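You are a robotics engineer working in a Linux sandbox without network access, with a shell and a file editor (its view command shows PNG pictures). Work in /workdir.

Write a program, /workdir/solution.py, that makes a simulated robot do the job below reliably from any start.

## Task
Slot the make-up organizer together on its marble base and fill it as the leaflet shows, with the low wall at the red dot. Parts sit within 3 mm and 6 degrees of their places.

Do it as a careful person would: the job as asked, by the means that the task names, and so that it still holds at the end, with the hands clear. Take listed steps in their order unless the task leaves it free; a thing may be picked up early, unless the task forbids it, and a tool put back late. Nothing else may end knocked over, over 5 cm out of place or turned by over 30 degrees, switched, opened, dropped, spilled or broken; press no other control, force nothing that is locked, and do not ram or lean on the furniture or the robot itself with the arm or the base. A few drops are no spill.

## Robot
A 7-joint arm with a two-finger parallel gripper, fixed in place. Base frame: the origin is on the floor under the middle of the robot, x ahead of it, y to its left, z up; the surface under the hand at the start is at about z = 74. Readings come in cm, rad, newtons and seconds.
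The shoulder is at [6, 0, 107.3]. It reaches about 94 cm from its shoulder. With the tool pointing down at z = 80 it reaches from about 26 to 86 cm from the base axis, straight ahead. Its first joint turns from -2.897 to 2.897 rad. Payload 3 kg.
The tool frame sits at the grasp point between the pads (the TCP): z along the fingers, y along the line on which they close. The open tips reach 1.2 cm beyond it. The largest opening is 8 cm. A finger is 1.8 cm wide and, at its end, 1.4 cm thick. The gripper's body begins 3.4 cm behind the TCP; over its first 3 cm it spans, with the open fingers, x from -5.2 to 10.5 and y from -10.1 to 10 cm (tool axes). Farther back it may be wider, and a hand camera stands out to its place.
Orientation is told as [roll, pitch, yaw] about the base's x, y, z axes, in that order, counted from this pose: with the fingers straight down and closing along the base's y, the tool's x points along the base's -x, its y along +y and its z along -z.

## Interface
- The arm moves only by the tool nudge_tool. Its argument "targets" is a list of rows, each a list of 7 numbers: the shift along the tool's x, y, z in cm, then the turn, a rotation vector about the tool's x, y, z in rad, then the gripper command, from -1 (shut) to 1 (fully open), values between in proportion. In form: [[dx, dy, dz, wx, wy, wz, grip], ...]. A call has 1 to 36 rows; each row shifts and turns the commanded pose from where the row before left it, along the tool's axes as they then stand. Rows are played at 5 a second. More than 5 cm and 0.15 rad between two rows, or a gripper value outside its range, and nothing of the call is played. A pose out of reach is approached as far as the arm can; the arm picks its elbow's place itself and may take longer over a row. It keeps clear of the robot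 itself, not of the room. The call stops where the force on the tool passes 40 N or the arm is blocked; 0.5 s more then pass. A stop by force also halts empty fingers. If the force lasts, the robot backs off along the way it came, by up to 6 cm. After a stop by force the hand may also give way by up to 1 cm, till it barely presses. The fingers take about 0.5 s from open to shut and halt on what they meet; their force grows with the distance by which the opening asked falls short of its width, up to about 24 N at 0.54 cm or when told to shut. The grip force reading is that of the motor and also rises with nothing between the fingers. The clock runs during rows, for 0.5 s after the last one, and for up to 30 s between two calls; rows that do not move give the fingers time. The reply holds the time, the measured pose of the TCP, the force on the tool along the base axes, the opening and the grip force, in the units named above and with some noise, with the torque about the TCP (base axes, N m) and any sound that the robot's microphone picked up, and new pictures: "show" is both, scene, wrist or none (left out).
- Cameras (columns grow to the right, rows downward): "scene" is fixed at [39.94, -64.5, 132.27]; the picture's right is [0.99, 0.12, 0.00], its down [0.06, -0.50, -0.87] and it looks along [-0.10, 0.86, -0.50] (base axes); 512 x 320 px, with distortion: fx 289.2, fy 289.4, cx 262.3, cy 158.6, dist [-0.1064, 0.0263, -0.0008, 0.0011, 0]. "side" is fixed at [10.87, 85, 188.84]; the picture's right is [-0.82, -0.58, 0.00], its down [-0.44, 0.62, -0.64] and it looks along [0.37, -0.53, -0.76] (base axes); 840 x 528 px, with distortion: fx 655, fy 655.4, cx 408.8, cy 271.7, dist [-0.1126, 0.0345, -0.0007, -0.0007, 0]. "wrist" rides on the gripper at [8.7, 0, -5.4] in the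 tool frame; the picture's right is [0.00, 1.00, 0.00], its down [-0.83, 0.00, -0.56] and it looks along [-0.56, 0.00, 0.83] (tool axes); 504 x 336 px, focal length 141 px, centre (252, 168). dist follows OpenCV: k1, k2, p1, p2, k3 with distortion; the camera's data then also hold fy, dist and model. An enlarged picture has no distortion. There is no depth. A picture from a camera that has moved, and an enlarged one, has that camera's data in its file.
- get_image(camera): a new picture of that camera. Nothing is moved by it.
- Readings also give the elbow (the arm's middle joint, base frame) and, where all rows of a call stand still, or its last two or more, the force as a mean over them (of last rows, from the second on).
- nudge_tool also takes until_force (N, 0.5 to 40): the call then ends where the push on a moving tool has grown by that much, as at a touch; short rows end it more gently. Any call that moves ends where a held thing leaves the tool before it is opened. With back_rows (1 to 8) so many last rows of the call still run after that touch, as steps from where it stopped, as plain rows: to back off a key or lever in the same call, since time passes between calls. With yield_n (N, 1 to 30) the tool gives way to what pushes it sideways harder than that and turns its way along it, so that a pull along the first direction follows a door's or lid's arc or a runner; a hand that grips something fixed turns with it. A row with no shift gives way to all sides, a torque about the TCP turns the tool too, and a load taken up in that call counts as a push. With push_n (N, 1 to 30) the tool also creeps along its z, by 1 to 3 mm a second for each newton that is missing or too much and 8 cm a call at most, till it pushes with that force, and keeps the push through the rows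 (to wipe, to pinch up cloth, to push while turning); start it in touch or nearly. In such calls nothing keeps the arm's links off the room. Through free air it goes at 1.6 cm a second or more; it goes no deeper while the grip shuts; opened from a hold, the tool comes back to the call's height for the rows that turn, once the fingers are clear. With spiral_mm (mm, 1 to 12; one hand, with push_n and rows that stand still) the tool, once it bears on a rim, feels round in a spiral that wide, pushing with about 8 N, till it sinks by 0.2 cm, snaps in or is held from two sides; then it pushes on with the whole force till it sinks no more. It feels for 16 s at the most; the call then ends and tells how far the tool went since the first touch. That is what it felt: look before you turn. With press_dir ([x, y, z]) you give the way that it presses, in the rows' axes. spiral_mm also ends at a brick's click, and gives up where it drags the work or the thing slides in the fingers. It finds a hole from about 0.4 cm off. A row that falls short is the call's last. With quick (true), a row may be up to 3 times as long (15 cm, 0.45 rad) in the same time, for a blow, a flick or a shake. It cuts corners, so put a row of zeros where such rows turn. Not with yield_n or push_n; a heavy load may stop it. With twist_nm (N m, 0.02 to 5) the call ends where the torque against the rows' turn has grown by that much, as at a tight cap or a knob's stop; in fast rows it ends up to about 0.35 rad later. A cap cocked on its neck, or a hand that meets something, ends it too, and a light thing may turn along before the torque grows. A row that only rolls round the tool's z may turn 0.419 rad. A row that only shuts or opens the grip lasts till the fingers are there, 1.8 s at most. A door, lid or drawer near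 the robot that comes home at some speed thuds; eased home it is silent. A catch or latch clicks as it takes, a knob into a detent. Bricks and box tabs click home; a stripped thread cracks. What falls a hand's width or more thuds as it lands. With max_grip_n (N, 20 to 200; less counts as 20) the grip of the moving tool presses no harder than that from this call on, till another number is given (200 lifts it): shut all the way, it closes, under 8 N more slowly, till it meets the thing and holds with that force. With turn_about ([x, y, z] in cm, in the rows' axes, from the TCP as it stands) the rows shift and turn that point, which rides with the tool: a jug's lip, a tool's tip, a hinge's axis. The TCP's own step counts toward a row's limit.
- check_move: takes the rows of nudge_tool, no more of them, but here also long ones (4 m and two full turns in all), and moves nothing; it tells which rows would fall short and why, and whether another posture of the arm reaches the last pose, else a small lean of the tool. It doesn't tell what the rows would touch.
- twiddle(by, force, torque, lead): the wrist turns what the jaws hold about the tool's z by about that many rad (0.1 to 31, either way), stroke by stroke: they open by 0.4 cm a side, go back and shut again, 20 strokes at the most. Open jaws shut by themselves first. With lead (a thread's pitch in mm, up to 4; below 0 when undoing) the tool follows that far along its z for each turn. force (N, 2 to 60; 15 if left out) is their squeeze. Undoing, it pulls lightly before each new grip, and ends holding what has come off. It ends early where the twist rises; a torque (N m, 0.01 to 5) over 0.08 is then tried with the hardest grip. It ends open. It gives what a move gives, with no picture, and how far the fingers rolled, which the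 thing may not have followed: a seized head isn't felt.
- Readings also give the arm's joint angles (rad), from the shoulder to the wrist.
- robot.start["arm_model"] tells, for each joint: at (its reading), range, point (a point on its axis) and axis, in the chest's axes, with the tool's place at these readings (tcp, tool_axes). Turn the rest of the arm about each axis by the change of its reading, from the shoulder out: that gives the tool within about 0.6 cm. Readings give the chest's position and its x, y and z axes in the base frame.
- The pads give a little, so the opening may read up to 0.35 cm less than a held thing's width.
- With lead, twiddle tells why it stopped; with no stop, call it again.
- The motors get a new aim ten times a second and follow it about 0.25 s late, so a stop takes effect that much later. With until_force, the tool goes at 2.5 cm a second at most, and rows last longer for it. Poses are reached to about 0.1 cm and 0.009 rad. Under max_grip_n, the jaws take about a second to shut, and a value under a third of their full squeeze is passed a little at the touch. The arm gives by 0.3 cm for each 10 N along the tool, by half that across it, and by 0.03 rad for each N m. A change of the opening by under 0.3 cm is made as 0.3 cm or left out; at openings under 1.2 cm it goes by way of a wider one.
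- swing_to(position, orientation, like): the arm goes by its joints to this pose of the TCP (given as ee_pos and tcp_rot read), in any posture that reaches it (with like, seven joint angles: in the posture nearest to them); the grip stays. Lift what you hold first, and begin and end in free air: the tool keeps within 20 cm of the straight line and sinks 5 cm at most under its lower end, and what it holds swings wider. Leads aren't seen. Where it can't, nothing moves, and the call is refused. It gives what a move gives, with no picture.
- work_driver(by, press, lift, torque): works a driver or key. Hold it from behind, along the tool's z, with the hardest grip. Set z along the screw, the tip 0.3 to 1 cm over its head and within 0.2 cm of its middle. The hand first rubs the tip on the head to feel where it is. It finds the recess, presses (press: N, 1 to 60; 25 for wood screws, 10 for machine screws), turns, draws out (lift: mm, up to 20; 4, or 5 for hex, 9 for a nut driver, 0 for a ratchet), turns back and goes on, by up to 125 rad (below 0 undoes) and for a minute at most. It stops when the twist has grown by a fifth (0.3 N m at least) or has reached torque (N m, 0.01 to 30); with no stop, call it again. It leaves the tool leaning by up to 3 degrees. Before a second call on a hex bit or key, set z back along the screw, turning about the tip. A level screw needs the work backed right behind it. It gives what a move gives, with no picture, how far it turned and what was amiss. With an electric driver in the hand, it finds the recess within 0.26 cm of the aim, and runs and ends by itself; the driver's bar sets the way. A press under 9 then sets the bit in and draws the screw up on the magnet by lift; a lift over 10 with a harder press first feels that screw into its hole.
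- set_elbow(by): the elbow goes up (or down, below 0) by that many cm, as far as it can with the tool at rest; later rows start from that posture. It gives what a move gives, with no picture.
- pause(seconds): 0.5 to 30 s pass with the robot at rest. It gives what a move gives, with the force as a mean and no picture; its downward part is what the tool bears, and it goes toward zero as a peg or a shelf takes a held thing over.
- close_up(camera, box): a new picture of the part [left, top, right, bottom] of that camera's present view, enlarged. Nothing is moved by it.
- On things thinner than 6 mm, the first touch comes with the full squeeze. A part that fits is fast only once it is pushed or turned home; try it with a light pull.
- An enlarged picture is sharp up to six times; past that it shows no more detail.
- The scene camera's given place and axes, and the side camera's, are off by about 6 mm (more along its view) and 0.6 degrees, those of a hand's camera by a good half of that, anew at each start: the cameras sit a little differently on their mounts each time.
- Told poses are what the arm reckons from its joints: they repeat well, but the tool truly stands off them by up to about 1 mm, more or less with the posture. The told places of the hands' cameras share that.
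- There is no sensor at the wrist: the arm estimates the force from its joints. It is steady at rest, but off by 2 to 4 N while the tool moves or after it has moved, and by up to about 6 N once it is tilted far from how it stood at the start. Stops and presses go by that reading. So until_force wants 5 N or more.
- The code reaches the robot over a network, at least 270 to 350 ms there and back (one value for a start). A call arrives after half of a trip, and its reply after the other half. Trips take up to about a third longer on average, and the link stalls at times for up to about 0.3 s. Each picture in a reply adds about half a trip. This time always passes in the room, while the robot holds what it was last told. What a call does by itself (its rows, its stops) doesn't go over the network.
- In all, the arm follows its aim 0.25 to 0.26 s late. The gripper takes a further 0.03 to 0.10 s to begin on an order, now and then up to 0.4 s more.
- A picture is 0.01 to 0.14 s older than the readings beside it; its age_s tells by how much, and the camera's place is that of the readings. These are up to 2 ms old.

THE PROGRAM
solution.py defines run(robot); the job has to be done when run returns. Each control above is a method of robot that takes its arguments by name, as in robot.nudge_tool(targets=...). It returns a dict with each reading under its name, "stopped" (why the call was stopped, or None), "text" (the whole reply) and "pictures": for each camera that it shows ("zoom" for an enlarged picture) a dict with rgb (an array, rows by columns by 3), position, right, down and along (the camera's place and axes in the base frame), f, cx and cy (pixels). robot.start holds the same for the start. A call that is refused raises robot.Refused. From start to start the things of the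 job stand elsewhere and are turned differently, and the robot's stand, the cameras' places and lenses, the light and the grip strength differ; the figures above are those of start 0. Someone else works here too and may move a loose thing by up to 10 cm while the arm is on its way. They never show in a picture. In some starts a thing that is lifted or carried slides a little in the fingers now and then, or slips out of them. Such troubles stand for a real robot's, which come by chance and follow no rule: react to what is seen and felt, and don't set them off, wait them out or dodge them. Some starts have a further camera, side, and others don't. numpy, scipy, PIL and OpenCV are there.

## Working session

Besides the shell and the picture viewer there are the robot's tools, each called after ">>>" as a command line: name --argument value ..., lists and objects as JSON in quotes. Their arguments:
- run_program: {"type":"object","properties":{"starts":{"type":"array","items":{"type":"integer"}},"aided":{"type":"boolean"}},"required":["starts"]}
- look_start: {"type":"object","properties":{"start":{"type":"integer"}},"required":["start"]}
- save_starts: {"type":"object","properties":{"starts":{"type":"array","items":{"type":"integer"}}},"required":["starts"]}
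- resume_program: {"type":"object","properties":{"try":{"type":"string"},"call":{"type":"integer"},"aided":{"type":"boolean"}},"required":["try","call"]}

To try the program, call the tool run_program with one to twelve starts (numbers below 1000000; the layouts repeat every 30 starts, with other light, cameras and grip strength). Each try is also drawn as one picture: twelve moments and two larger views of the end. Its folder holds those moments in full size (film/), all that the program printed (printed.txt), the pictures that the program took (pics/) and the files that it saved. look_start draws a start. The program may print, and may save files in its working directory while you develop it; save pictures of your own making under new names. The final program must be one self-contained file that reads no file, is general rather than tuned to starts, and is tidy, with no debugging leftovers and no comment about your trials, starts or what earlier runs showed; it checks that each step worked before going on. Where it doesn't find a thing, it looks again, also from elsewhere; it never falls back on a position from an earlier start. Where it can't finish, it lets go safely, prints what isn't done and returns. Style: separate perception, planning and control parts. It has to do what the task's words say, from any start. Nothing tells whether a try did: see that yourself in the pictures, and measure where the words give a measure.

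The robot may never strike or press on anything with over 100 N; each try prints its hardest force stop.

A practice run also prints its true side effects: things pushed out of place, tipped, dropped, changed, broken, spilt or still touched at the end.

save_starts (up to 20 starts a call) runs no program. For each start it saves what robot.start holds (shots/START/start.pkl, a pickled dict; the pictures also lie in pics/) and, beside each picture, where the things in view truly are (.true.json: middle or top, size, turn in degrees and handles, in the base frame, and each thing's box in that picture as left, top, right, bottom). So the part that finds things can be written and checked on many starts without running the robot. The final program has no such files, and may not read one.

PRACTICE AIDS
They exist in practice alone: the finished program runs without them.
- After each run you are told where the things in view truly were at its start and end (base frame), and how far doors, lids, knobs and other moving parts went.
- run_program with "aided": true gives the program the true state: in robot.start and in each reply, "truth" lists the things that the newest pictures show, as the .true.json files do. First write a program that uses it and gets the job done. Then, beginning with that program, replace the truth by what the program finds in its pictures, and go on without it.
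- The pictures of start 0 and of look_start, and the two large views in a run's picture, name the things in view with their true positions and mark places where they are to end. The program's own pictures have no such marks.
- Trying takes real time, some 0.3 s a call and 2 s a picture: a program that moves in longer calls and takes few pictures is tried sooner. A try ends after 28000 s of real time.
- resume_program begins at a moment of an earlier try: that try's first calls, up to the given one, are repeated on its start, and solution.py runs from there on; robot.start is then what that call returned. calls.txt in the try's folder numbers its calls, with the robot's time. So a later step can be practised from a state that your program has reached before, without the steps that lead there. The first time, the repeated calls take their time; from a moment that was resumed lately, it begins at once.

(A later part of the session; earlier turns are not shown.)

```bash
cd /workdir/dev; cat p60_plan.py
```

```text
# ======================================================================================
# Planning: grasps, places and ways between them
# ======================================================================================

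@dataclass
class Goal:
    """A pose of a part, the way up that frees it, and from how high it may be let go."""
    pose: np.ndarray
    lift: float = 2.5
    drop: float = 0.0
    cost: float = 0.0
    actual: np.ndarray = None  # where the part is, if the closing fingers are to turn it first


@dataclass
class Dock:
    """A pose at which a part is taken or left, and the ways there with and without it."""
    tool: np.ndarray
    bare: np.ndarray
    laden: np.ndarray
    posture: np.ndarray
    opening: float
    cost: float
    goal: Goal


@dataclass
class Move:
    part: Part
    grasp: Grasp
    take: Dock
    leave: Dock
    step: Step = None  # none where the part is only put down elsewhere


def shortfall(gap, wanted):
    """A cost that grows as a gap gets smaller than wanted."""
    return np.maximum(0, 1 - gap / wanted) ** 2


class Planner:
    STEEPEST = math.radians(72)
    LEAVING_GAPS = (0.4, 0.8, 1.25)  # beside the open pads, the best first

    def __init__(self, arm, scene):
        self.arm, self.scene = arm, scene

    def arm_gaps(self, postures, obstacles):
        centres, radii = self.arm.balls(postures)
        tall = obstacles.only(obstacles.tops > (centres[..., 2] - radii).min() - 4)
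        return np.minimum((tall.distance(centres) - radii).min(-1), 4.0)

    def posture(self, T, obstacles, near=None, pull=0.0):
        """The most comfortable posture for a pose that keeps the arm clear, and its cost."""
        Q = self.arm.postures(T)
        slack = np.minimum(Q - self.arm.low, self.arm.high - Q)
        bend = Q[:, 3] - self.arm.straight
        cost = (0.5 * Q[:, 2] ** 2 + 0.15 * Q[:, 4] ** 2 + 3 * shortfall(slack, 0.45).sum(1)
                + 6 * shortfall(bend, 0.8))
        if near is not None:
            cost += pull * ((Q - near) ** 2).sum(1)
        order = [i for i in np.argsort(cost) if slack[i].min() > 0.07 and bend[i] > 0.22][:40]
        if not order:
            return None, np.inf
        gaps = self.arm_gaps(Q[order], obstacles)
        cost = np.where(gaps > 0.8, cost[order] + 5 * shortfall(gaps, 4), np.inf)
        return (Q[order][cost.argmin()] if np.isfinite(cost.min()) else None), cost.min()

    def follows(self, T, posture, obstacles):
        """Whether the arm gets from a posture to a pose nearby without a flip."""
        q, _ = self.posture(T, obstacles, posture, 8)
        return q is not None and np.abs(q - posture).max() < 0.8

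    @staticmethod
    def crowding(poses, opening, obstacles):
        """The cost of the hand's nearness to the obstacles at these poses."""
        fingers = finger_boxes(opening).along(poses).gap(obstacles, 0.8)
        if fingers < 0.1:
            return np.inf
        body = (HAND_BODY + HAND_CAMERA).along(poses).gap(obstacles, 1.6)
        return np.inf if body < 0.35 else 2 * shortfall(fingers, 0.8) + 3 * shortfall(body, 1.6)

    def dock(self, part, grasp, goal, obstacles, gaps):
        """The best way to have the hand at a part's pose; gaps are those beside the open pads."""
        tool = shifted(goal.pose, Z * goal.drop) @ grasp.tool
        laden = shifted(tool, Z * (goal.lift - goal.drop))
        if not (self.arm.may_reach(tool)
                and np.isfinite(self.crowding([tool], grasp.width + 2 * min(gaps), obstacles))):
            return None
        posture, cost = self.posture(tool, obstacles)
        if posture is None or not self.follows(laden, posture, obstacles):
            return None
        cost += self.crowding(poses_between(tool, laden, 1.0), grasp.width, obstacles)
        own = part.kind.shape.boxes.at(goal.pose if goal.actual is None else goal.actual)
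        best = None
        for (rank, gap), (extra, way) in itertools.product(
                enumerate(gaps), ((0, -tool[:3, 2]), (0.4, unit(Z - tool[:3, 2])), (0.8, Z))):
            if best is not None and best.cost < cost + extra + 0.7 * rank:
                continue
            opening, bare = min(grasp.width + 2 * gap, 8.0), shifted(tool, 7 * way)
            path = [tool] + poses_between(tool, bare, 1.2)
            total = cost + extra + 0.7 * rank + self.crowding(path, opening, obstacles)
            if (total < (best.cost if best else np.inf)
                    and (HAND_BODY + HAND_CAMERA).along(path).gap(own) > 0.3
                    and finger_boxes(opening).along(path).gap(own) > 0.25
                    and finger_boxes(opening).at(bare).gap(own) > 0.8
                    and self.follows(bare, posture, obstacles)):
                best = Dock(tool, bare, laden, posture, opening, total, goal)
        return best

    def options(self, grasp, goals, symmetries):
        """The goals in all their turns that could suit a grasp, the likeliest first."""
        found = []
        for goal in goals:
            poses = goal.pose @ symmetries
            leans = np.arccos(np.clip(-poses[:, 2, :3] @ grasp.tool[:3, 2], -1, 1))
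            found += [replace(goal, pose=T, cost=goal.cost + 2 * lean ** 2)
                      for T, lean in zip(poses, leans) if lean < self.STEEPEST]
        return sorted(found, key=lambda goal: goal.cost)

    def best_dock(self, part, grasp, options, obstacles, gaps, limit=np.inf):
        best = None
        for goal in options:
            if goal.cost >= limit:
                break
            dock = self.dock(part, grasp, goal, obstacles, gaps)
            if dock is not None and dock.cost + goal.cost < limit:
                dock.cost += goal.cost
                best, limit = dock, dock.cost
        return best

    def release(self, part, grasp, goals, symmetries):
        """The best dock at which to leave a part that is held so."""
        return self.best_dock(part, grasp, self.options(grasp, goals, symmetries),
                              self.scene.obstacles(part), self.LEAVING_GAPS)

    def sources(self, part, rough):
        """The poses at which a part can be gripped; a rough grip turns it as the fingers close."""
        T, shape = part.pose, part.kind.shape
        around, lift = self.scene.obstacles(part), 1.3
        while lift < 7 and shape.boxes.at(shifted(T, Z * lift)).gap(around) < 0.2:
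            lift += 0.4
        if not rough:
            return [Goal(T, lift + 1.2)]
        if part.kind.flat:
            top = pose(Z * (part.kind.height / 2 - 0.8))
            poses = [T @ top @ pose(rotation=turn(X * lean)) @ inverse(top)
                     for lean in (0.07, -0.07, 0.14, -0.14, 0.21, -0.21)]
        else:
            poses = [twisted(T, np.r_[0, 0, 0, Z * sign * yaw])
                     for yaw in (0.17, 0.35, 0.52, 0.68) for sign in (1, -1)]
        weight = 12 if part.kind.flat else 3
        return [Goal(turned, lift + 1.2, cost=weight * gap_between(T, turned)[1], actual=T)
                for turned in poses]

    def transfer(self, part, goals, ignoring=(), rough=False):
        """The grasp and the two docks that best bring a part to one of the goals."""
        kind, obstacles = part.kind, self.scene.obstacles(part, *ignoring)
        gaps = (0.6, 0.4) if kind.flat else (1.6, 1.1) if rough else (1.1, 0.6, 0.35)
        sources, candidates = self.sources(part, rough), []
        for grasp in kind.grasps:
            here = [goal for goal in self.options(grasp, sources, kind.symmetries)
                    if self.arm.may_reach(goal.pose @ grasp.tool)]
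            there = here and self.options(grasp, goals, kind.symmetries)
            if there:
                candidates.append((grasp.cost + here[0].cost + there[0].cost, grasp, here, there))
        best, limit = None, np.inf
        for bound, grasp, here, there in sorted(candidates, key=lambda item: item[0]):
            if bound + 0.5 >= limit:
                break
            take = self.best_dock(part, grasp, here, obstacles, gaps,
                                  limit - grasp.cost - there[0].cost)
            leave = take and self.best_dock(part, grasp, there, obstacles, self.LEAVING_GAPS,
                                            limit - grasp.cost - take.cost)
            if leave:
                best, limit = Move(part, grasp, take, leave), grasp.cost + take.cost + leave.cost
        return best

    @staticmethod
    def seat_goals(step, seat):
        """A holder's cell leaves no room for fingers, so it may slide down the last bit."""
        drops = (0, 0.6, 1.0, 1.4, 1.9) if "holder" in step.kind.name else (0,)
        return [Goal(seat, step.depth + 1.2, drop, 1.2 * drop) for drop in drops]

    def seating(self, part, step, ignoring=()):
        goals = self.seat_goals(step, self.scene.seat(step))
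        move = self.transfer(part, goals, ignoring)
        if move is None and part.kind.flat:
            move = self.transfer(part, goals, ignoring, rough=True)
        return move and replace(move, step=step)

    def shifting(self, part, ignoring=()):
        """A move that leaves a part on a free spot: standing if it can, else lying."""
        for standing, rough in ((True, False), (True, True), (False, False), (False, True)):
            move = self.transfer(part, self.rest_goals(part, standing), ignoring, rough)
            if move:
                return move
        return None

    def in_the_way(self, other, move):
        for dock in (move.take, move.leave):
            path = [dock.tool] + poses_between(dock.tool, dock.bare, 1.2) + [dock.laden]
            if (self.crowding(path, dock.opening, other.boxes) > 2.5
                    or self.arm_gaps(dock.posture[None], other.boxes)[0] < 2):
                return True
        return False

    def next_move(self, step):
        """The next move towards a step: it may first bring the part nearer or clear the way."""
        loose = self.scene.loose()
        parts = sorted((part for part in loose if part.kind is step.kind),
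                       key=lambda part: (part.troubles, np.hypot(*part.pose[:2, 3])))
        awkward = [part for part in parts if not part.handy]
        moves = itertools.chain((self.seating(part, step) for part in parts),
                                (self.shifting(part) for part in awkward))
        move = next(filter(None, moves), None)
        if move:
            return move
        movable = [part for part in loose if not part.kind.flat]
        hopes = itertools.chain((self.seating(part, step, movable) for part in parts),
                                (self.shifting(part, movable) for part in awkward))
        for hope in filter(None, hopes):
            blockers = [part for part in movable
                        if part is not hope.part and self.in_the_way(part, hope)]
            LOG('  blockers', [part.kind.name for part in blockers])  #DEV
            for part in sorted(blockers, key=lambda part: np.hypot(*part.pose[:2, 3])):
                move = self.shifting(part)
                if move:
                    return move
        return None

    def free_spots(self, part, radius, count=3):
        """Roomy, level places on the table or the mat, within easy reach."""
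        low, high = self.scene.region()
        ticks = [np.arange(a + radius + 3, b - radius - 3, 2.0) for a, b in zip(low[:2], high[:2])]
        grid = np.stack(np.meshgrid(*ticks, [0]), -1).reshape(-1, 3)
        grid[:, 2] = self.scene.floor(grid)
        ring = np.c_[circle(radius + 1.5, count=8), np.zeros(8)]
        level = (self.scene.floor(grid[:, None] + ring) == grid[:, 2:]).all(1)
        things = self.scene.obstacles(part)
        room = things.only(things.tops > self.scene.table + MAT_HEIGHT + 0.3).distance(grid + 2 * Z)
        cost = (6 * shortfall(room, radius + 12) + (np.hypot(*grid[:, :2].T) - 55) ** 2 / 200
                + np.linalg.norm(grid - part.pose[:3, 3], axis=1) / 80
                + 8 * shortfall(np.linalg.norm(grid - self.scene.base[:3, 3], axis=1), 32))
        cost[~level | (room < radius + 2.5)] = np.inf
        spots = []
        while len(spots) < count and np.isfinite(cost.min()):
            spots.append((grid[cost.argmin()], cost.min()))
            cost[np.linalg.norm(grid - spots[-1][0], axis=1) < 10] = np.inf
        return spots

    def rest_goals(self, part, standing):
        """Poses in which a part can be left on the table, to be taken anew."""
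        kind = part.kind
        if kind.flat or (standing and kind.sunk):
            return []
        stance = pose(Z * kind.height / 2) if standing else kind.lying
        radius = 0.7 * kind.shape.size[0] if standing else 0.55 * kind.height
        return [Goal(pose(spot, turn(Z * (math.atan2(spot[1], spot[0]) + yaw))) @ stance, cost=cost)
                for spot, cost in self.free_spots(part, radius)
                for yaw in np.arange(2 if standing else 8) * math.pi / 4]

    def viewpoint(self, mount, target, wish, posture, swivel=0.0):
        """A posture high over the table that has the camera on a target, from near a wished place."""
        obstacles, best, least = self.scene.obstacles(), None, np.inf
        outward = unit(wish * [1, 1, 0])
        shifts = [out * outward + side * np.cross(Z, outward) + up * Z for out, side, up in
                  itertools.product((0, -5, 5, -10, 10, -17, 17, -25), (0, -6, 6), (0, 5, 10))]
        for shift in sorted(shifts, key=np.linalg.norm):
            eye, price = wish + shift, np.linalg.norm(shift) / 4
            if price >= least:
                break
            sight = unit(target - eye)
            price += 2 * obstacles.hide((target - 7 * sight)[None], eye)[0]
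            for extra, pitch in itertools.product((0, 0.6, -0.6), (0.3, 0.6)):
                right = turn(Z * (math.atan2(eye[1], eye[0]) + swivel + extra)) @ Y
                right = unit(right - sight * (sight @ right))
                R = np.c_[np.cross(right, sight), right, sight] @ turn(Y * (0.6 - pitch))
                T = pose(eye - R @ mount[:3, 3], R)
                hand = hand_boxes(8).at(T)
                if (np.hypot(*T[:2, 3]) > 27 and hand.corners()[:, 2].min() > self.scene.table + 14
                        and hand.gap(obstacles) > 2.5):
                    q, cost = self.posture(T, obstacles, posture, 0.05)
                    cost += price + abs(extra) + 2 * (pitch - 0.3)
                    if cost < least:
                        best, least = q, cost
        return best

    def passable(self, q0, q1, load, obstacles):
        """Whether the joints can go straight from one posture to another."""
        count = max(2, math.ceil(np.abs(q1 - q0).max() / 0.035))
        Q = q0 + np.linspace(0, 1, count + 1)[1:-1, None] * (q1 - q0)
        ends = np.array([self.arm.tool(q)[:3, 3] for q in (q0, q1)])
        swept = Boxes()
        for q in Q:
            T = self.arm.tool(q)
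            distance = np.linalg.norm(ends - T[:3, 3], axis=1).min()
            if np.hypot(*T[:2, 3]) < 24:
                return False
            swept += load.grown(min(2.5, 0.2 * distance)).at(T)
        return swept.gap(obstacles, 0.5) > 0 and self.arm_gaps(Q, obstacles).min() > 0.6

    def route(self, q0, q1, load, obstacles):
        """Postures by which the hand and its load get from q0 to q1, the last being q1."""
        if self.passable(q0, q1, load, obstacles):
            return [q1]
        ends = [(q, self.arm.tool(q)) for q in (q0, q1)]
        top = max(T[2, 3] for _, T in ends)
        known = {}

        def via(end, rise, pull):
            if (end, rise, pull) not in known:
                q, T = ends[end]
                lifted = shifted(T, np.r_[-pull * unit(T[:2, 3]), top + rise - T[2, 3]])
                found = q
                if gap_between(T, lifted)[0] > 0.5:
                    found = self.posture(lifted, obstacles, q, 2)[0]
                    if found is not None and not self.passable(q, found, load, obstacles):
                        found = None
                known[end, rise, pull] = found
            return known[end, rise, pull]

        choices = itertools.product((0, 3, 6, 10, 15, 22, 30), (0, 6, 14), (0, 6, 14))
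        for rise, first, second in sorted(choices, key=lambda c: 2 * c[0] + c[1] + c[2]):
            a, b = via(0, rise, first), via(1, rise, second)
            if a is not None and b is not None and self.passable(a, b, load, obstacles):
                return [q for q in (a, b) if q is not q0 and q is not q1] + [q1]
        return None
```

```bash
cd /workdir/dev; cat p70_control.py p75_survey.py
```

```text
# ======================================================================================
# Control: the hand and its camera
# ======================================================================================

class Trouble(Exception):
    """A step went wrong in a way that another try may mend."""


class Hand:
    def __init__(self, robot):
        self.robot, self.arm = robot, Arm(robot.start)
        self.grip = min(robot.start["opening"] / 4 - 1, 1)
        self.note(robot.start)
        self.camera = Camera(robot.start["pictures"]["wrist"], self.tool)

    def note(self, reply):
        rotation = Rotation.from_euler("xyz", reply["tcp_rot"]).as_matrix() @ TOOL_DOWN
        self.tool, self.joints = pose(reply["ee_pos"], rotation), np.array(reply["joint angles"])
        self.opening, self.force = reply["opening"], np.array(reply["force"])
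        self.stopped = reply.get("stopped")
        self.reply = reply  #DEV

    def rows(self, poses):
        steps = [inverse(A) @ B for A, B in zip([self.tool] + poses, poses)]
        return [[*step[:3, 3], *turn_vector(step[:3, :3]), self.grip] for step in steps]

    def play(self, rows, **options):
        """Plays rows of any number. Returns whether they all ran."""
        for first in range(0, len(rows), 36):
            targets = [[float(value) for value in row] for row in rows[first:first + 36]]
            self.note(self.robot.nudge_tool(targets=targets, **options))
            if self.stopped:
                LOG('stopped', self.stopped, self.force)  #DEV
                return False
        return True

    def glide(self, T, step=1.5, **options):
        """Moves the tool in a straight line."""
        return self.play(self.rows(poses_between(self.tool, T, step)), **options)

    def shift(self, offset, step=1.5, **options):
        return self.glide(shifted(self.tool, offset), step, **options)

    def settle(self, T):
        """Goes as near to a pose close by as the arm's steps of 1 mm and half a degree allow."""
        for attempt in range(7):
            miss = twist_between(self.tool, T)
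            if attempt < 4 and np.abs(miss[3:]).max() > 0.0058:
                moved = self.glide(T, 1.0)
            elif np.abs(miss[:3]).max() > 0.058:
                moved = self.shift(np.round(miss[:3], 1) * (np.abs(miss[:3]) > 0.058), 1.0)
            else:
                break
            if not moved:
                return False
        return True

    def swing(self, posture, splits=3):
        """Goes by the joints to a posture, in shorter stretches if the robot refuses the whole."""
        T = self.arm.tool(posture)
        orientation = Rotation.from_matrix(T[:3, :3] @ TOOL_DOWN).as_euler("xyz")
        try:
            self.note(self.robot.swing_to(position=T[:3, 3].tolist(), like=posture.tolist(),
                                          orientation=orientation.tolist()))
        except self.robot.Refused:
            LOG('  refused', self.joints, posture)  #DEV
            return (splits > 0 and self.swing((self.joints + posture) / 2, splits - 1)
                    and self.swing(posture, splits - 1))
        if self.stopped or np.abs(self.joints - posture).max() > .15:  #DEV
            LOG('  swing', self.stopped, self.joints - posture)  #DEV
        return not self.stopped

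    def open_to(self, opening):
        self.grip = float(np.clip(opening / 4 - 1, -1, 1))
        self.play([[0] * 6 + [self.grip]])

    def rest(self, seconds=0.5):
        self.note(self.robot.pause(seconds=seconds))

    def picture(self, points, rows=215):
        """An enlarged view of the part of the wrist picture in which the points lie."""
        camera = self.camera
        local = apply(inverse(self.tool @ camera.mount), points)
        pixels = local[:, :2] / np.maximum(local[:, 2:], 0.5) * camera.f + camera.centre
        limit = np.array([camera.size[0], rows])
        low, high = np.clip(pixels.min(0) - 3, 0, limit - 20), np.clip(pixels.max(0) + 3, 20, limit)
        box = np.round(np.r_[low, np.maximum(high, low + 20)]).astype(int).tolist()
        reply = self.robot.close_up(camera="wrist", box=box)
        return View(reply["pictures"]["zoom"], camera, self.opening)
# ======================================================================================
# Control: travelling and looking
# ======================================================================================

class Scout:
    """Takes the camera about and keeps the scene up to date."""

    def __init__(self, hand, planner, steps):
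        self.hand, self.planner, self.scene, self.steps = hand, planner, planner.scene, steps
        self.last_seen = []  # where parts went missing
        self.rounds = 0

    def travel(self, posture, held=None, in_hand=None):
        """Goes to a posture clear of everything; a held part rides at its pose in the hand."""
        hand, obstacles = self.hand, self.scene.obstacles(held)
        load = hand_boxes(hand.opening) + (held.kind.shape.boxes.at(in_hand) if held else Boxes())
        for _ in range(3):
            way = self.planner.route(hand.joints, posture, load, obstacles)
            if way is not None:
                break
            LOG('  no route', hand.tool[:3, 3])  #DEV
            hand.shift(4 * Z - 2 * unit(hand.tool[:3, 3] * [1, 1, 0]), 1.0, until_force=12)
        if way is None or not all(hand.swing(q) for q in way):
            raise Trouble("the arm found no way")

    def arrive(self, T):
        """Ends a journey by the joints exactly at the pose that was meant."""
        shift, angle = gap_between(self.hand.tool, T)
        if (shift > 0.4 or angle > 0.03) and not self.hand.glide(T, 1.0, until_force=12):
            raise Trouble("the hand met something")
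        self.hand.rest()

    def look(self, target, offset, points, swivel=0.0):
        """The view of these points from about this offset from a target, if it can be had."""
        posture = self.planner.viewpoint(self.hand.camera.mount, target, target + offset,
                                         self.hand.joints, swivel)
        if posture is None:
            LOG('  no viewpoint', target, offset)  #DEV
            return []
        self.travel(posture)
        self.hand.rest()
        return [self.hand.picture(points)]

    def look_around(self, target, radius):
        """Views of a place from three sides, which differ from call to call."""
        self.rounds += 1
        bearing = math.atan2(target[1], target[0]) + 0.4 * (self.rounds % 3 - 1)
        points = target + box_corners([-radius, -radius, -2], [radius, radius, 6])
        scale = np.clip(0.55 + 0.025 * radius, 0.75, 1.05)
        offsets = scale * np.array([[-15, -14, 32], [-15, 14, 32], [3, 0, 35]]) @ turn(Z * bearing).T
        return sum((self.look(target, offset, points) for offset in offsets), [])

    def find_base(self):
        """Finds the base, and with it the camera's true place on the hand and its tint."""
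        hand, scene = self.hand, self.scene
        for y in (8, -20, 36, 0, 20):
            target = np.array([62, y, scene.table])
            views = self.look(target, [-14, 0, 42], target + box_corners([-32, -38, 0], [28, 38, 0]))
            if not views:
                continue
            T, share = best_fit(scene.base_shape, [spot_base(views[0], scene.table)], views,
                                expectation([2, 2, 0.05, 0.002, 0.002, 0.1]), [1, 0.6, 0.3, 0.2], Boxes())
            LOG('spotted', T[:3, 3], '%.2f' % share)  #DEV
            if share < 0.25:
                continue
            fingers = [hand.picture(apply(hand.tool, box_corners(
                [-0.5, side * 3.8, -0.9], [1.2, side * 5.8, 1.5])), 288) for side in (1, -1)]
            outline, close = apply(T, box_corners([-9, -12, -2], [9, 12, 0])), []
            for offset, swivel in (([-3, 0, 27], 0), ([-17, 0, 22], 0),
                                   ([-4, -13, 24], 1.1), ([-4, 13, 24], -1.1)):
                close += self.look(T[:3, 3], offset, outline, swivel)
            T, share = calibrate(hand.camera, scene.base_shape, T, close, fingers,
                                 [1, 0.7, 0.5, 0.3, 0.2, 0.1, 0.06, 0.06])
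            LOG('base', T[:3, 3], '%.2f' % share, twist_between(np.eye(4), hand.camera.error))  #DEV
            if share > 0.4 and len(close) > 2:
                scene.base, hand.camera.cast = T, colour_cast(T, close)
                return views
            hand.camera.error = np.eye(4)
        raise Trouble("the base was not found")

    def find_walls(self, furniture):
        scene, views = self.scene, []
        centre = apply(furniture, np.mean(RACK_SLOTS, 0) + 3 * Z)
        for offset in ([-18, -3, 24], [-5, -14, 24], [2, -2, 26], [-16, 10, 24], [-10, -6, 28]):
            near = self.look(centre, offset, centre + box_corners([-14, -8, -3], [2, 8, 4]))
            if near:
                views += near + [self.hand.picture(centre + box_corners([2, -11, -3], [15, 11, 4]))]
            if len(views) >= 6:
                kinds = [step.kind for step in self.steps if step.kind.flat]
                found = find_walls(kinds, furniture, views, scene.obstacles())
                if len(found) == len(kinds):
                    break
        if len(views) >= 6:
            scene.parts += [Part(sighting.kind, sighting.pose) for sighting in found]
            LOG('walls', *['%s %.2f %.2f' % (s.kind.name[0], s.colour, s.edges) for s in found])  #DEV

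    def zones(self, rows):
        return [apply(self.scene.base, [x, y, 0]) for k, y in enumerate(rows)
                for x in (-19, 16)[::1 - k % 2 * 2]]

    def survey(self):
        """Finds everything on the table, keeping high till that is done."""
        scene = self.scene
        views = self.find_base()
        scene.furnish(scene.base)
        scene.fixtures["leaflet"] = leaflet_shape().boxes.grown([3, 6, 1]).at(
            scene.base @ pose([19, 0, -2.6]))
        for zone in self.zones((-40, -2)):
            views += self.look_around(zone, 19)
        furniture, share = find_furniture(scene.base, views)
        scene.furnish(furniture)
        leaflet, seen = find_leaflet(furniture, views)
        LOG('furniture', twist_between(scene.base, furniture), '%.2f' % share, 'leaflet', twist_between(furniture, leaflet), '%.2f' % seen)  #DEV
        if seen > 0.25:
            scene.fixtures["leaflet"] = leaflet_shape().boxes.at(leaflet)
        self.find_walls(furniture)
        self.collect(views, *scene.region(apply(scene.base, [0, -20, 0]), 45))

    def missing(self):
        kinds = [step.kind for step in self.steps]
        for part in self.scene.parts:
            kinds.remove(part.kind)
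        return kinds

    def collect(self, views, low, high):
        """Adds the missing parts that these views show in a region."""
        while self.missing():
            found = find_parts(self.missing(), views, self.scene, low, high)
            if not found:
                break
            self.scene.parts += [Part(sighting.kind, sighting.pose) for sighting in found]
            for s in found:  #DEV
                LOG('  found', s.kind.name, s.pose[:3, 3], 'tilt %.0f c%.2f e%.2f' % (math.degrees(tilt_of(s.pose)), s.colour, s.edges))  #DEV

    def lose(self, part, place=None):
        LOG('  lost', part.kind.name, part.pose[:3, 3])  #DEV
        self.scene.parts.remove(part)
        self.last_seen.append(part.pose[:3, 3] if place is None else place)

    def review(self, views):
        """Measures anew the parts that the views show well, and drops those that have gone."""
        for part in list(self.scene.parts):
            cover = self.scene.obstacles(part)
            clear = clear_views(part, views, cover, 0.12 if part.step else 0.4)
            if len(clear) < 2:
                continue
            sighting = refit(part.kind, part.pose, clear, cover, [0.2, 0.2, 0.2, 0.03, 0.03, 0.03])
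            LOG('  review', part.kind.name, 'c%.2f e%.2f' % (sighting.colour, sighting.edges), twist_between(part.pose, sighting.pose))  #DEV
            if not sighting.convincing:
                self.lose(part)
                continue
            part.pose = sighting.pose
            if part.step and not self.scene.in_place(part, part.step):
                part.step = None

    def search(self):
        """Looks for missing parts: where they were last seen, then all over the table."""
        places = [(place, radius) for radius in (13, 21) for place in self.last_seen]
        for place, radius in places + [(zone, 19) for zone in self.zones((-40, -2, 38))]:
            if not self.missing():
                break
            place = np.r_[place[:2], self.scene.table + 3]
            views = self.look_around(place, radius)
            SHOW('search', views, [])  #DEV
            self.review(views)
            self.collect(views, *self.scene.region(place, radius + 4))
        self.last_seen = []
```

```bash
cd /workdir/dev; cat p80_work.py devtools.py build.py
```

```text
# ======================================================================================
# Control: picking parts up and putting them in
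# ======================================================================================

class Fitter:
    """Carries out moves, checking each stage by sight and by feel."""

    NUDGES = 0.12 * np.array([0 * X, 0 * X, X, -X, Y, -Y])  # for one try at a seat after another

    def __init__(self, scout):
        self.scout, self.hand, self.planner = scout, scout.hand, scout.planner
        self.scene = scout.scene
        self.held, self.in_hand, self.width = None, None, None

    @property
    def held_pose(self):
        return self.hand.tool @ self.in_hand

    def check_hold(self):
        if self.hand.opening < min(self.width - 0.3, 0.6 * self.width):
            part, self.held = self.held, None
            self.scout.lose(part, self.hand.tool[:3, 3])
            self.scout.last_seen.append(part.pose[:3, 3])
            raise Trouble(f"the {part.kind.name} slipped out of the fingers")

    def confirm(self, part):
        """Looks at a part from just above it. Returns the small shift that it shows."""
        scene, kind = self.scene, part.kind
        wide = self.hand.picture(part.pose[:3, 3] + box_corners([-20, -20, -4], [20, 20, 6]))
        for other in scene.loose():
            cover = scene.obstacles(other)
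            if (not other.kind.flat and clear_views(other, [wide], cover, 0.6)
                    and other.kind.skin.share(other.pose, [wide], cover)[0] < 0.25):
                self.scout.lose(other)
        if self.scout.last_seen:
            SHOW('moved', [wide], [])  #DEV
            raise Trouble("a part has been moved")
        view = self.hand.picture(part.boxes.grown(0.5).corners())
        sigmas = [0.04, 0.15, 0.03, 0.03, 0.002, 0.005] if kind.flat else [0.15] * 3 + [0.01, 0.01, 0.03]
        sighting = refit(kind, part.pose, [view], scene.obstacles(part), sigmas)
        LOG('  pre c%.2f e%.2f' % (sighting.colour, sighting.edges), twist_between(part.pose, sighting.pose)); SHOW('pre', [view], [(kind.shape, sighting.pose)])  #DEV
        if sighting.edges < 0.3 or gap_between(part.pose, sighting.pose)[0] > 0.6:
            raise Trouble(f"the {kind.name} isn't as it was")
        change, part.pose = sighting.pose @ inverse(part.pose), sighting.pose
        return change

    def pick(self, move):
        hand, part, dock = self.hand, move.part, move.take
        hand.open_to(dock.opening)
        self.scout.travel(dock.posture)
        self.scout.arrive(dock.bare)
        change = self.confirm(part)
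        way_back = hand.tool
        if hand.glide(change @ dock.tool, 1.0, until_force=10) and hand.settle(change @ dock.tool):
            hand.open_to(0)
            hand.rest()
            LOG('  grip', hand.opening, hand.reply['gripper_force'], hand.force)  #DEV
            slack = 0.3 if dock.goal.actual is None else 0.3 + 0.42 * move.grasp.width
            if -0.38 < hand.opening - move.grasp.width < slack:
                self.held, self.in_hand, self.width = part, inverse(move.grasp.tool), hand.opening
                self.lift(dock.goal.lift)
                return
            hand.open_to(dock.opening)
        hand.glide(way_back, 1.0)
        raise Trouble(f"the {part.kind.name} could not be gripped")

    def lift(self, height):
        free = self.hand.shift(Z * height, 0.5, until_force=22)
        self.check_hold()
        if not free:
            raise Trouble(f"the {self.held.kind.name} sticks")

    def measure_hold(self):
        """Measures how the part sits between the fingers. Returns the view."""
        hand, part = self.hand, self.held
        hand.rest()
        self.check_hold()
        view = hand.picture(part.kind.shape.boxes.at(self.held_pose).grown(0.5).corners(), 288)
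        sighting = fit_held(part.kind, self.held_pose, hand.tool, [view], self.scene.obstacles(part))
        DUMP('held', kind=part.kind.name, T=self.held_pose, tool=hand.tool, view=view, fit=sighting.pose, truth=hand.robot.get_image(camera='wrist').get('truth') if 'truth' in hand.reply else None)  #DEV
        self.in_hand = inverse(hand.tool) @ sighting.pose
        return view

    def measure_seat(self, step, view):
        """The seat as it shows in the same pictures as the part that hangs over it."""
        scene, load = self.scene, self.held.kind.shape.boxes.at(self.held_pose)
        seat = scene.seat(step)
        views = [view, self.hand.picture(
            np.r_[step.kind.shape.boxes.at(seat).grown(2).corners(), load.corners()])]
        assembly = scene.assembly()
        cover = load.grown(0.05) + sum((p.boxes for p in scene.loose() if p is not self.held), Boxes())
        base, share = best_fit(assembly, [scene.base], views,
                               expectation([0.2, 0.2, 0.05, 0.002, 0.002, 0.01]),
                               [0.3, 0.15, 0.08, 0.05], cover)
        LOG('  assembly %.2f' % share, twist_between(scene.base, base)); SHOW('hover', views, [(step.kind.shape, self.held_pose), (assembly, base)])  #DEV
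        change = base @ inverse(scene.base) if share > 0.25 else np.eye(4)
        if step.host:
            host = scene.seated(step.host)
            sighting = refit(host.kind, change @ host.pose, views,
                             load + scene.obstacles(host, self.held), [0.12, 0.12, 0.03, 0.003, 0.003, 0.02])
            LOG('  host c%.2f e%.2f' % (sighting.colour, sighting.edges), twist_between(host.pose, sighting.pose))  #DEV
            if sighting.edges > 0.3:
                change = sighting.pose @ inverse(host.pose)
        return change @ seat

    def lower(self, target, beyond):
        """Lowers the held part to a pose, or a little beyond if it meets nothing there.

        Returns how far above that pose it came to rest.
        """
        hand = self.hand
        hand.rest()
        bias, start = hand.force[2], (self.held_pose - target)[2, 3]
        stops = [start - 0.8] * int(start > 2) + [0.35] + list(np.arange(0.1, -beyond - 0.11, -0.2))
        for stop in stops if beyond else stops[:-1] + [0]:
            height = (self.held_pose - target)[2, 3]
            if height < stop + 0.05:
                continue
            free = hand.shift(Z * (stop - height), 0.25, until_force=10)
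            hand.rest()
            self.check_hold()
            push, reached = hand.force[2] - bias, (self.held_pose - target)[2, 3]
            LOG('    down', twist_between(target, self.held_pose)[:3], hand.force - bias * Z)  #DEV
            if push > 4:
                hand.shift(Z * round(push / 40, 1))
                break
            if not free:
                return max(reached - 0.4, stop)
        return reached

    def put(self, goals, step=None):
        """Brings the held part down to one of the goals over which it hangs, and lets go."""
        hand, part = self.hand, self.held
        for nudge in self.NUDGES:
            view = self.measure_hold()
            if step:
                seat = nearest_turn(part.kind, self.measure_seat(step, view), self.held_pose)
                goals = self.planner.seat_goals(step, seat)
            dock = self.planner.release(part, Grasp(inverse(self.in_hand), self.width, 0), goals,
                                        np.eye(4)[None])
            if dock is None:
                raise Trouble(f"the {part.kind.name} has shifted too far in the fingers")
            goal = dock.goal
            entry = shifted(dock.laden, nudge - 0.8 * Z)
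            if not (hand.glide(shifted(entry, 0.5 * Z), 1.0, until_force=10) and hand.settle(entry)):
                raise Trouble(f"the {part.kind.name} met something")
            short = self.lower(shifted(goal.pose, Z * goal.drop), 0 if goal.drop else 0.7)
            LOG('  short %.2f drop %.1f' % (short, goal.drop))  #DEV
            if short < (0.3 if step else 0.8):
                self.let_go(dock)
                return
            self.lift(dock.laden[2, 3] - hand.tool[2, 3])
        raise Trouble(f"the {part.kind.name} doesn't go in")

    def let_go(self, dock):
        part, self.held = self.held, None
        part.pose = dock.goal.pose
        self.hand.open_to(dock.opening)
        self.hand.shift(dock.bare[:3, 3] - dock.tool[:3, 3], 0.8, until_force=15)
        self.hand.rest()

    def check_result(self, part, step):
        """Looks from where the hand has withdrawn to, and from all sides if there is doubt."""
        view = self.hand.picture(part.boxes.grown(0.5).corners())
        along = 0.04 if part.kind.flat else 0.12
        sighting = refit(part.kind, part.pose, [view], self.scene.obstacles(part),
                         [along, 0.12, 0.12, 0.03, 0.01, 0.02])
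        LOG('  done c%.2f e%.2f' % (sighting.colour, sighting.edges), twist_between(part.pose, sighting.pose)); SHOW('done', [view], [(part.kind.shape, sighting.pose)])  #DEV
        part.pose, part.step = sighting.pose, step
        part.handy = tilt_of(part.pose) < 0.1
        if not sighting.convincing or (step and not self.scene.in_place(part, step)):
            views = self.scout.look_around(part.pose[:3, 3], 9)
            SHOW('doubt', views, [(part.kind.shape, part.pose)])  #DEV
            self.scout.review(views)

    def carry(self, dock):
        try:
            self.scout.travel(self.planner.posture(
                dock.laden, self.scene.obstacles(self.held), dock.posture, 8)[0], self.held, self.in_hand)
        finally:
            self.check_hold()
        self.scout.arrive(dock.laden)

    def perform(self, move):
        LOG('== ' + move.part.kind.name, 'to seat' if move.step else 'aside', 'rough' if move.take.goal.actual is not None else '', 'from', move.part.pose[:3, 3], 'to', move.leave.goal.pose[:3, 3], 'pad', move.grasp.tool[:3, 3], 'tilts %.0f %.0f' % tuple(180 - math.degrees(tilt_of(d.tool)) for d in (move.take, move.leave)), 'cost %.1f %.1f' % (move.take.cost, move.leave.cost))  #DEV
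        self.pick(move)
        self.carry(move.leave)
        self.put([move.leave.goal], move.step)
        self.check_result(move.part, move.step)

    def unload(self):
        """Frees the hand, by putting what it holds on a free spot if that can be done."""
        part, grasp = self.held, Grasp(inverse(self.in_hand), self.width, 0)
        docks = (self.planner.release(part, grasp, self.planner.rest_goals(part, standing),
                                      part.kind.symmetries) for standing in (True, False))
        dock = next(filter(None, docks), None)
        if dock is None:
            raise Trouble(f"there is no place to leave the {part.kind.name}")
        self.carry(dock)
        self.put([dock.goal])
        self.check_result(part, None)


# ======================================================================================
# The job
# ======================================================================================

TABLE = 74.0
MOST_TROUBLES = 8  # at one step
MOST_MOVES = 70


class Job:
    def __init__(self, robot):
        self.hand, self.scene, self.steps = Hand(robot), Scene(TABLE), leaflet_steps()
        self.planner = Planner(self.hand.arm, self.scene)
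        self.scout = Scout(self.hand, self.planner, self.steps)
        self.fitter = Fitter(self.scout)

    def undone(self):
        return [step for step in self.steps if not self.scene.seated(step)]

    def advance(self, step):
        """Makes one move towards a step."""
        if self.fitter.held:
            self.fitter.unload()
        if self.scout.last_seen or step.kind in self.scout.missing():
            self.scout.search()
        if self.undone()[0] is not step:
            return
        move = self.planner.next_move(step)
        if move is None:
            for part in self.scene.loose():
                if part.kind is step.kind and part in self.scene.parts:
                    self.scout.review(self.scout.look_around(part.pose[:3, 3], 12))
            raise Trouble(f"there is no way to bring the {step.kind.name} to its place")
        try:
            self.fitter.perform(move)
        except Trouble:
            move.part.troubles += 1
            if not self.fitter.held and not self.scout.last_seen:
                self.scout.review(self.scout.look_around(move.part.pose[:3, 3], 10))
            raise

    def assemble(self):
        self.scout.survey()
        if self.scout.missing():
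            self.scout.search()
        troubles = dict.fromkeys(self.steps, 0)
        for _ in range(MOST_MOVES):
            if not self.undone():
                views = self.scout.look_around(self.scene.base[:3, 3] + 4 * Z, 12)
                SHOW('final', views, [(self.scene.assembly(), self.scene.base)])  #DEV
                self.scout.review(views)
                if not self.undone():
                    return
            step = self.undone()[0]
            try:
                self.advance(step)
            except Trouble as trouble:
                LOG('TROUBLE', trouble); print('%.0f' % self.hand.reply['clock'], trouble)  #DEV
                troubles[step] += 1
                if troubles[step] >= MOST_TROUBLES:
                    raise

    def finish(self):
        self.hand.shift(6 * Z, until_force=10)


def run(robot):
    job = Job(robot)
    try:
        job.assemble()
    except Trouble as trouble:
        print(f"Stopped: {trouble}.")
    job.finish()
    undone = [step.kind.name for step in job.undone()]
    print("Not done: " + ", ".join(undone) if undone else "The organizer is assembled and filled.")
import pickle as _pk, time as _time
np.set_printoptions(precision=3,suppress=True,linewidth=200)
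_T0=_time.time(); _N=[0]
def LOG(*a):
    with open('log.txt','a') as f: print('%4.0f'%(_time.time()-_T0),*a,file=f)
def SHOW(name,views,items,cover=None):
    for v in views:
        im=v.rgb.copy()
        for (shape,T),col in zip(items,itertools.cycle([(0,255,0),(255,0,255),(0,255,255)])):
            P,_=visible_edges(shape,T,v,v.hand+(cover if cover is not None else Boxes()))
            for u in v.project(P)[0]: cv2.circle(im,tuple(int(round(c*16)) for c in u),8,col,-1,cv2.LINE_AA,4)
        cv2.putText(im,'%d %s'%(_N[0],name),(3,12),0,.45,(255,255,0),1)
        cv2.imwrite('v%03d_%s.jpg'%(_N[0],name.replace(' ','_')),im[...,::-1]); _N[0]+=1
def DUMP(name,**k):
    v=k.get('view')
    if v is not None: k['view']=dict(rgb=v.rgb,f=v.f,centre=v.centre,told=v.told,error=v.camera.error,cast=v.camera.cast,mount=v.camera.told_mount,opening=v.opening)
    _pk.dump(k,open('d%03d_%s.pkl'%(_N[0],name),'wb'))
import sys,glob,re
# usage: build.py final | build.py dev [extra files]
parts=[open(f).read().rstrip('\n') for f in sorted(glob.glob('/workdir/dev/p[0-9][0-9]_*.py'))]
if sys.argv[1]=='final':
    src='\n\n\n'.join(parts)+'\n'
    src=''.join(l for l in src.splitlines(True) if not l.rstrip().endswith('#DEV'))
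else:
    src='\n\n\n'.join(parts+[open('/workdir/dev/devtools.py').read()]+[open(f).read() for f in sys.argv[2:]])+'\n'
compile(src,'solution.py','exec'); open('/workdir/solution.py','w').write(src); print(len(src.splitlines()),'lines')
```

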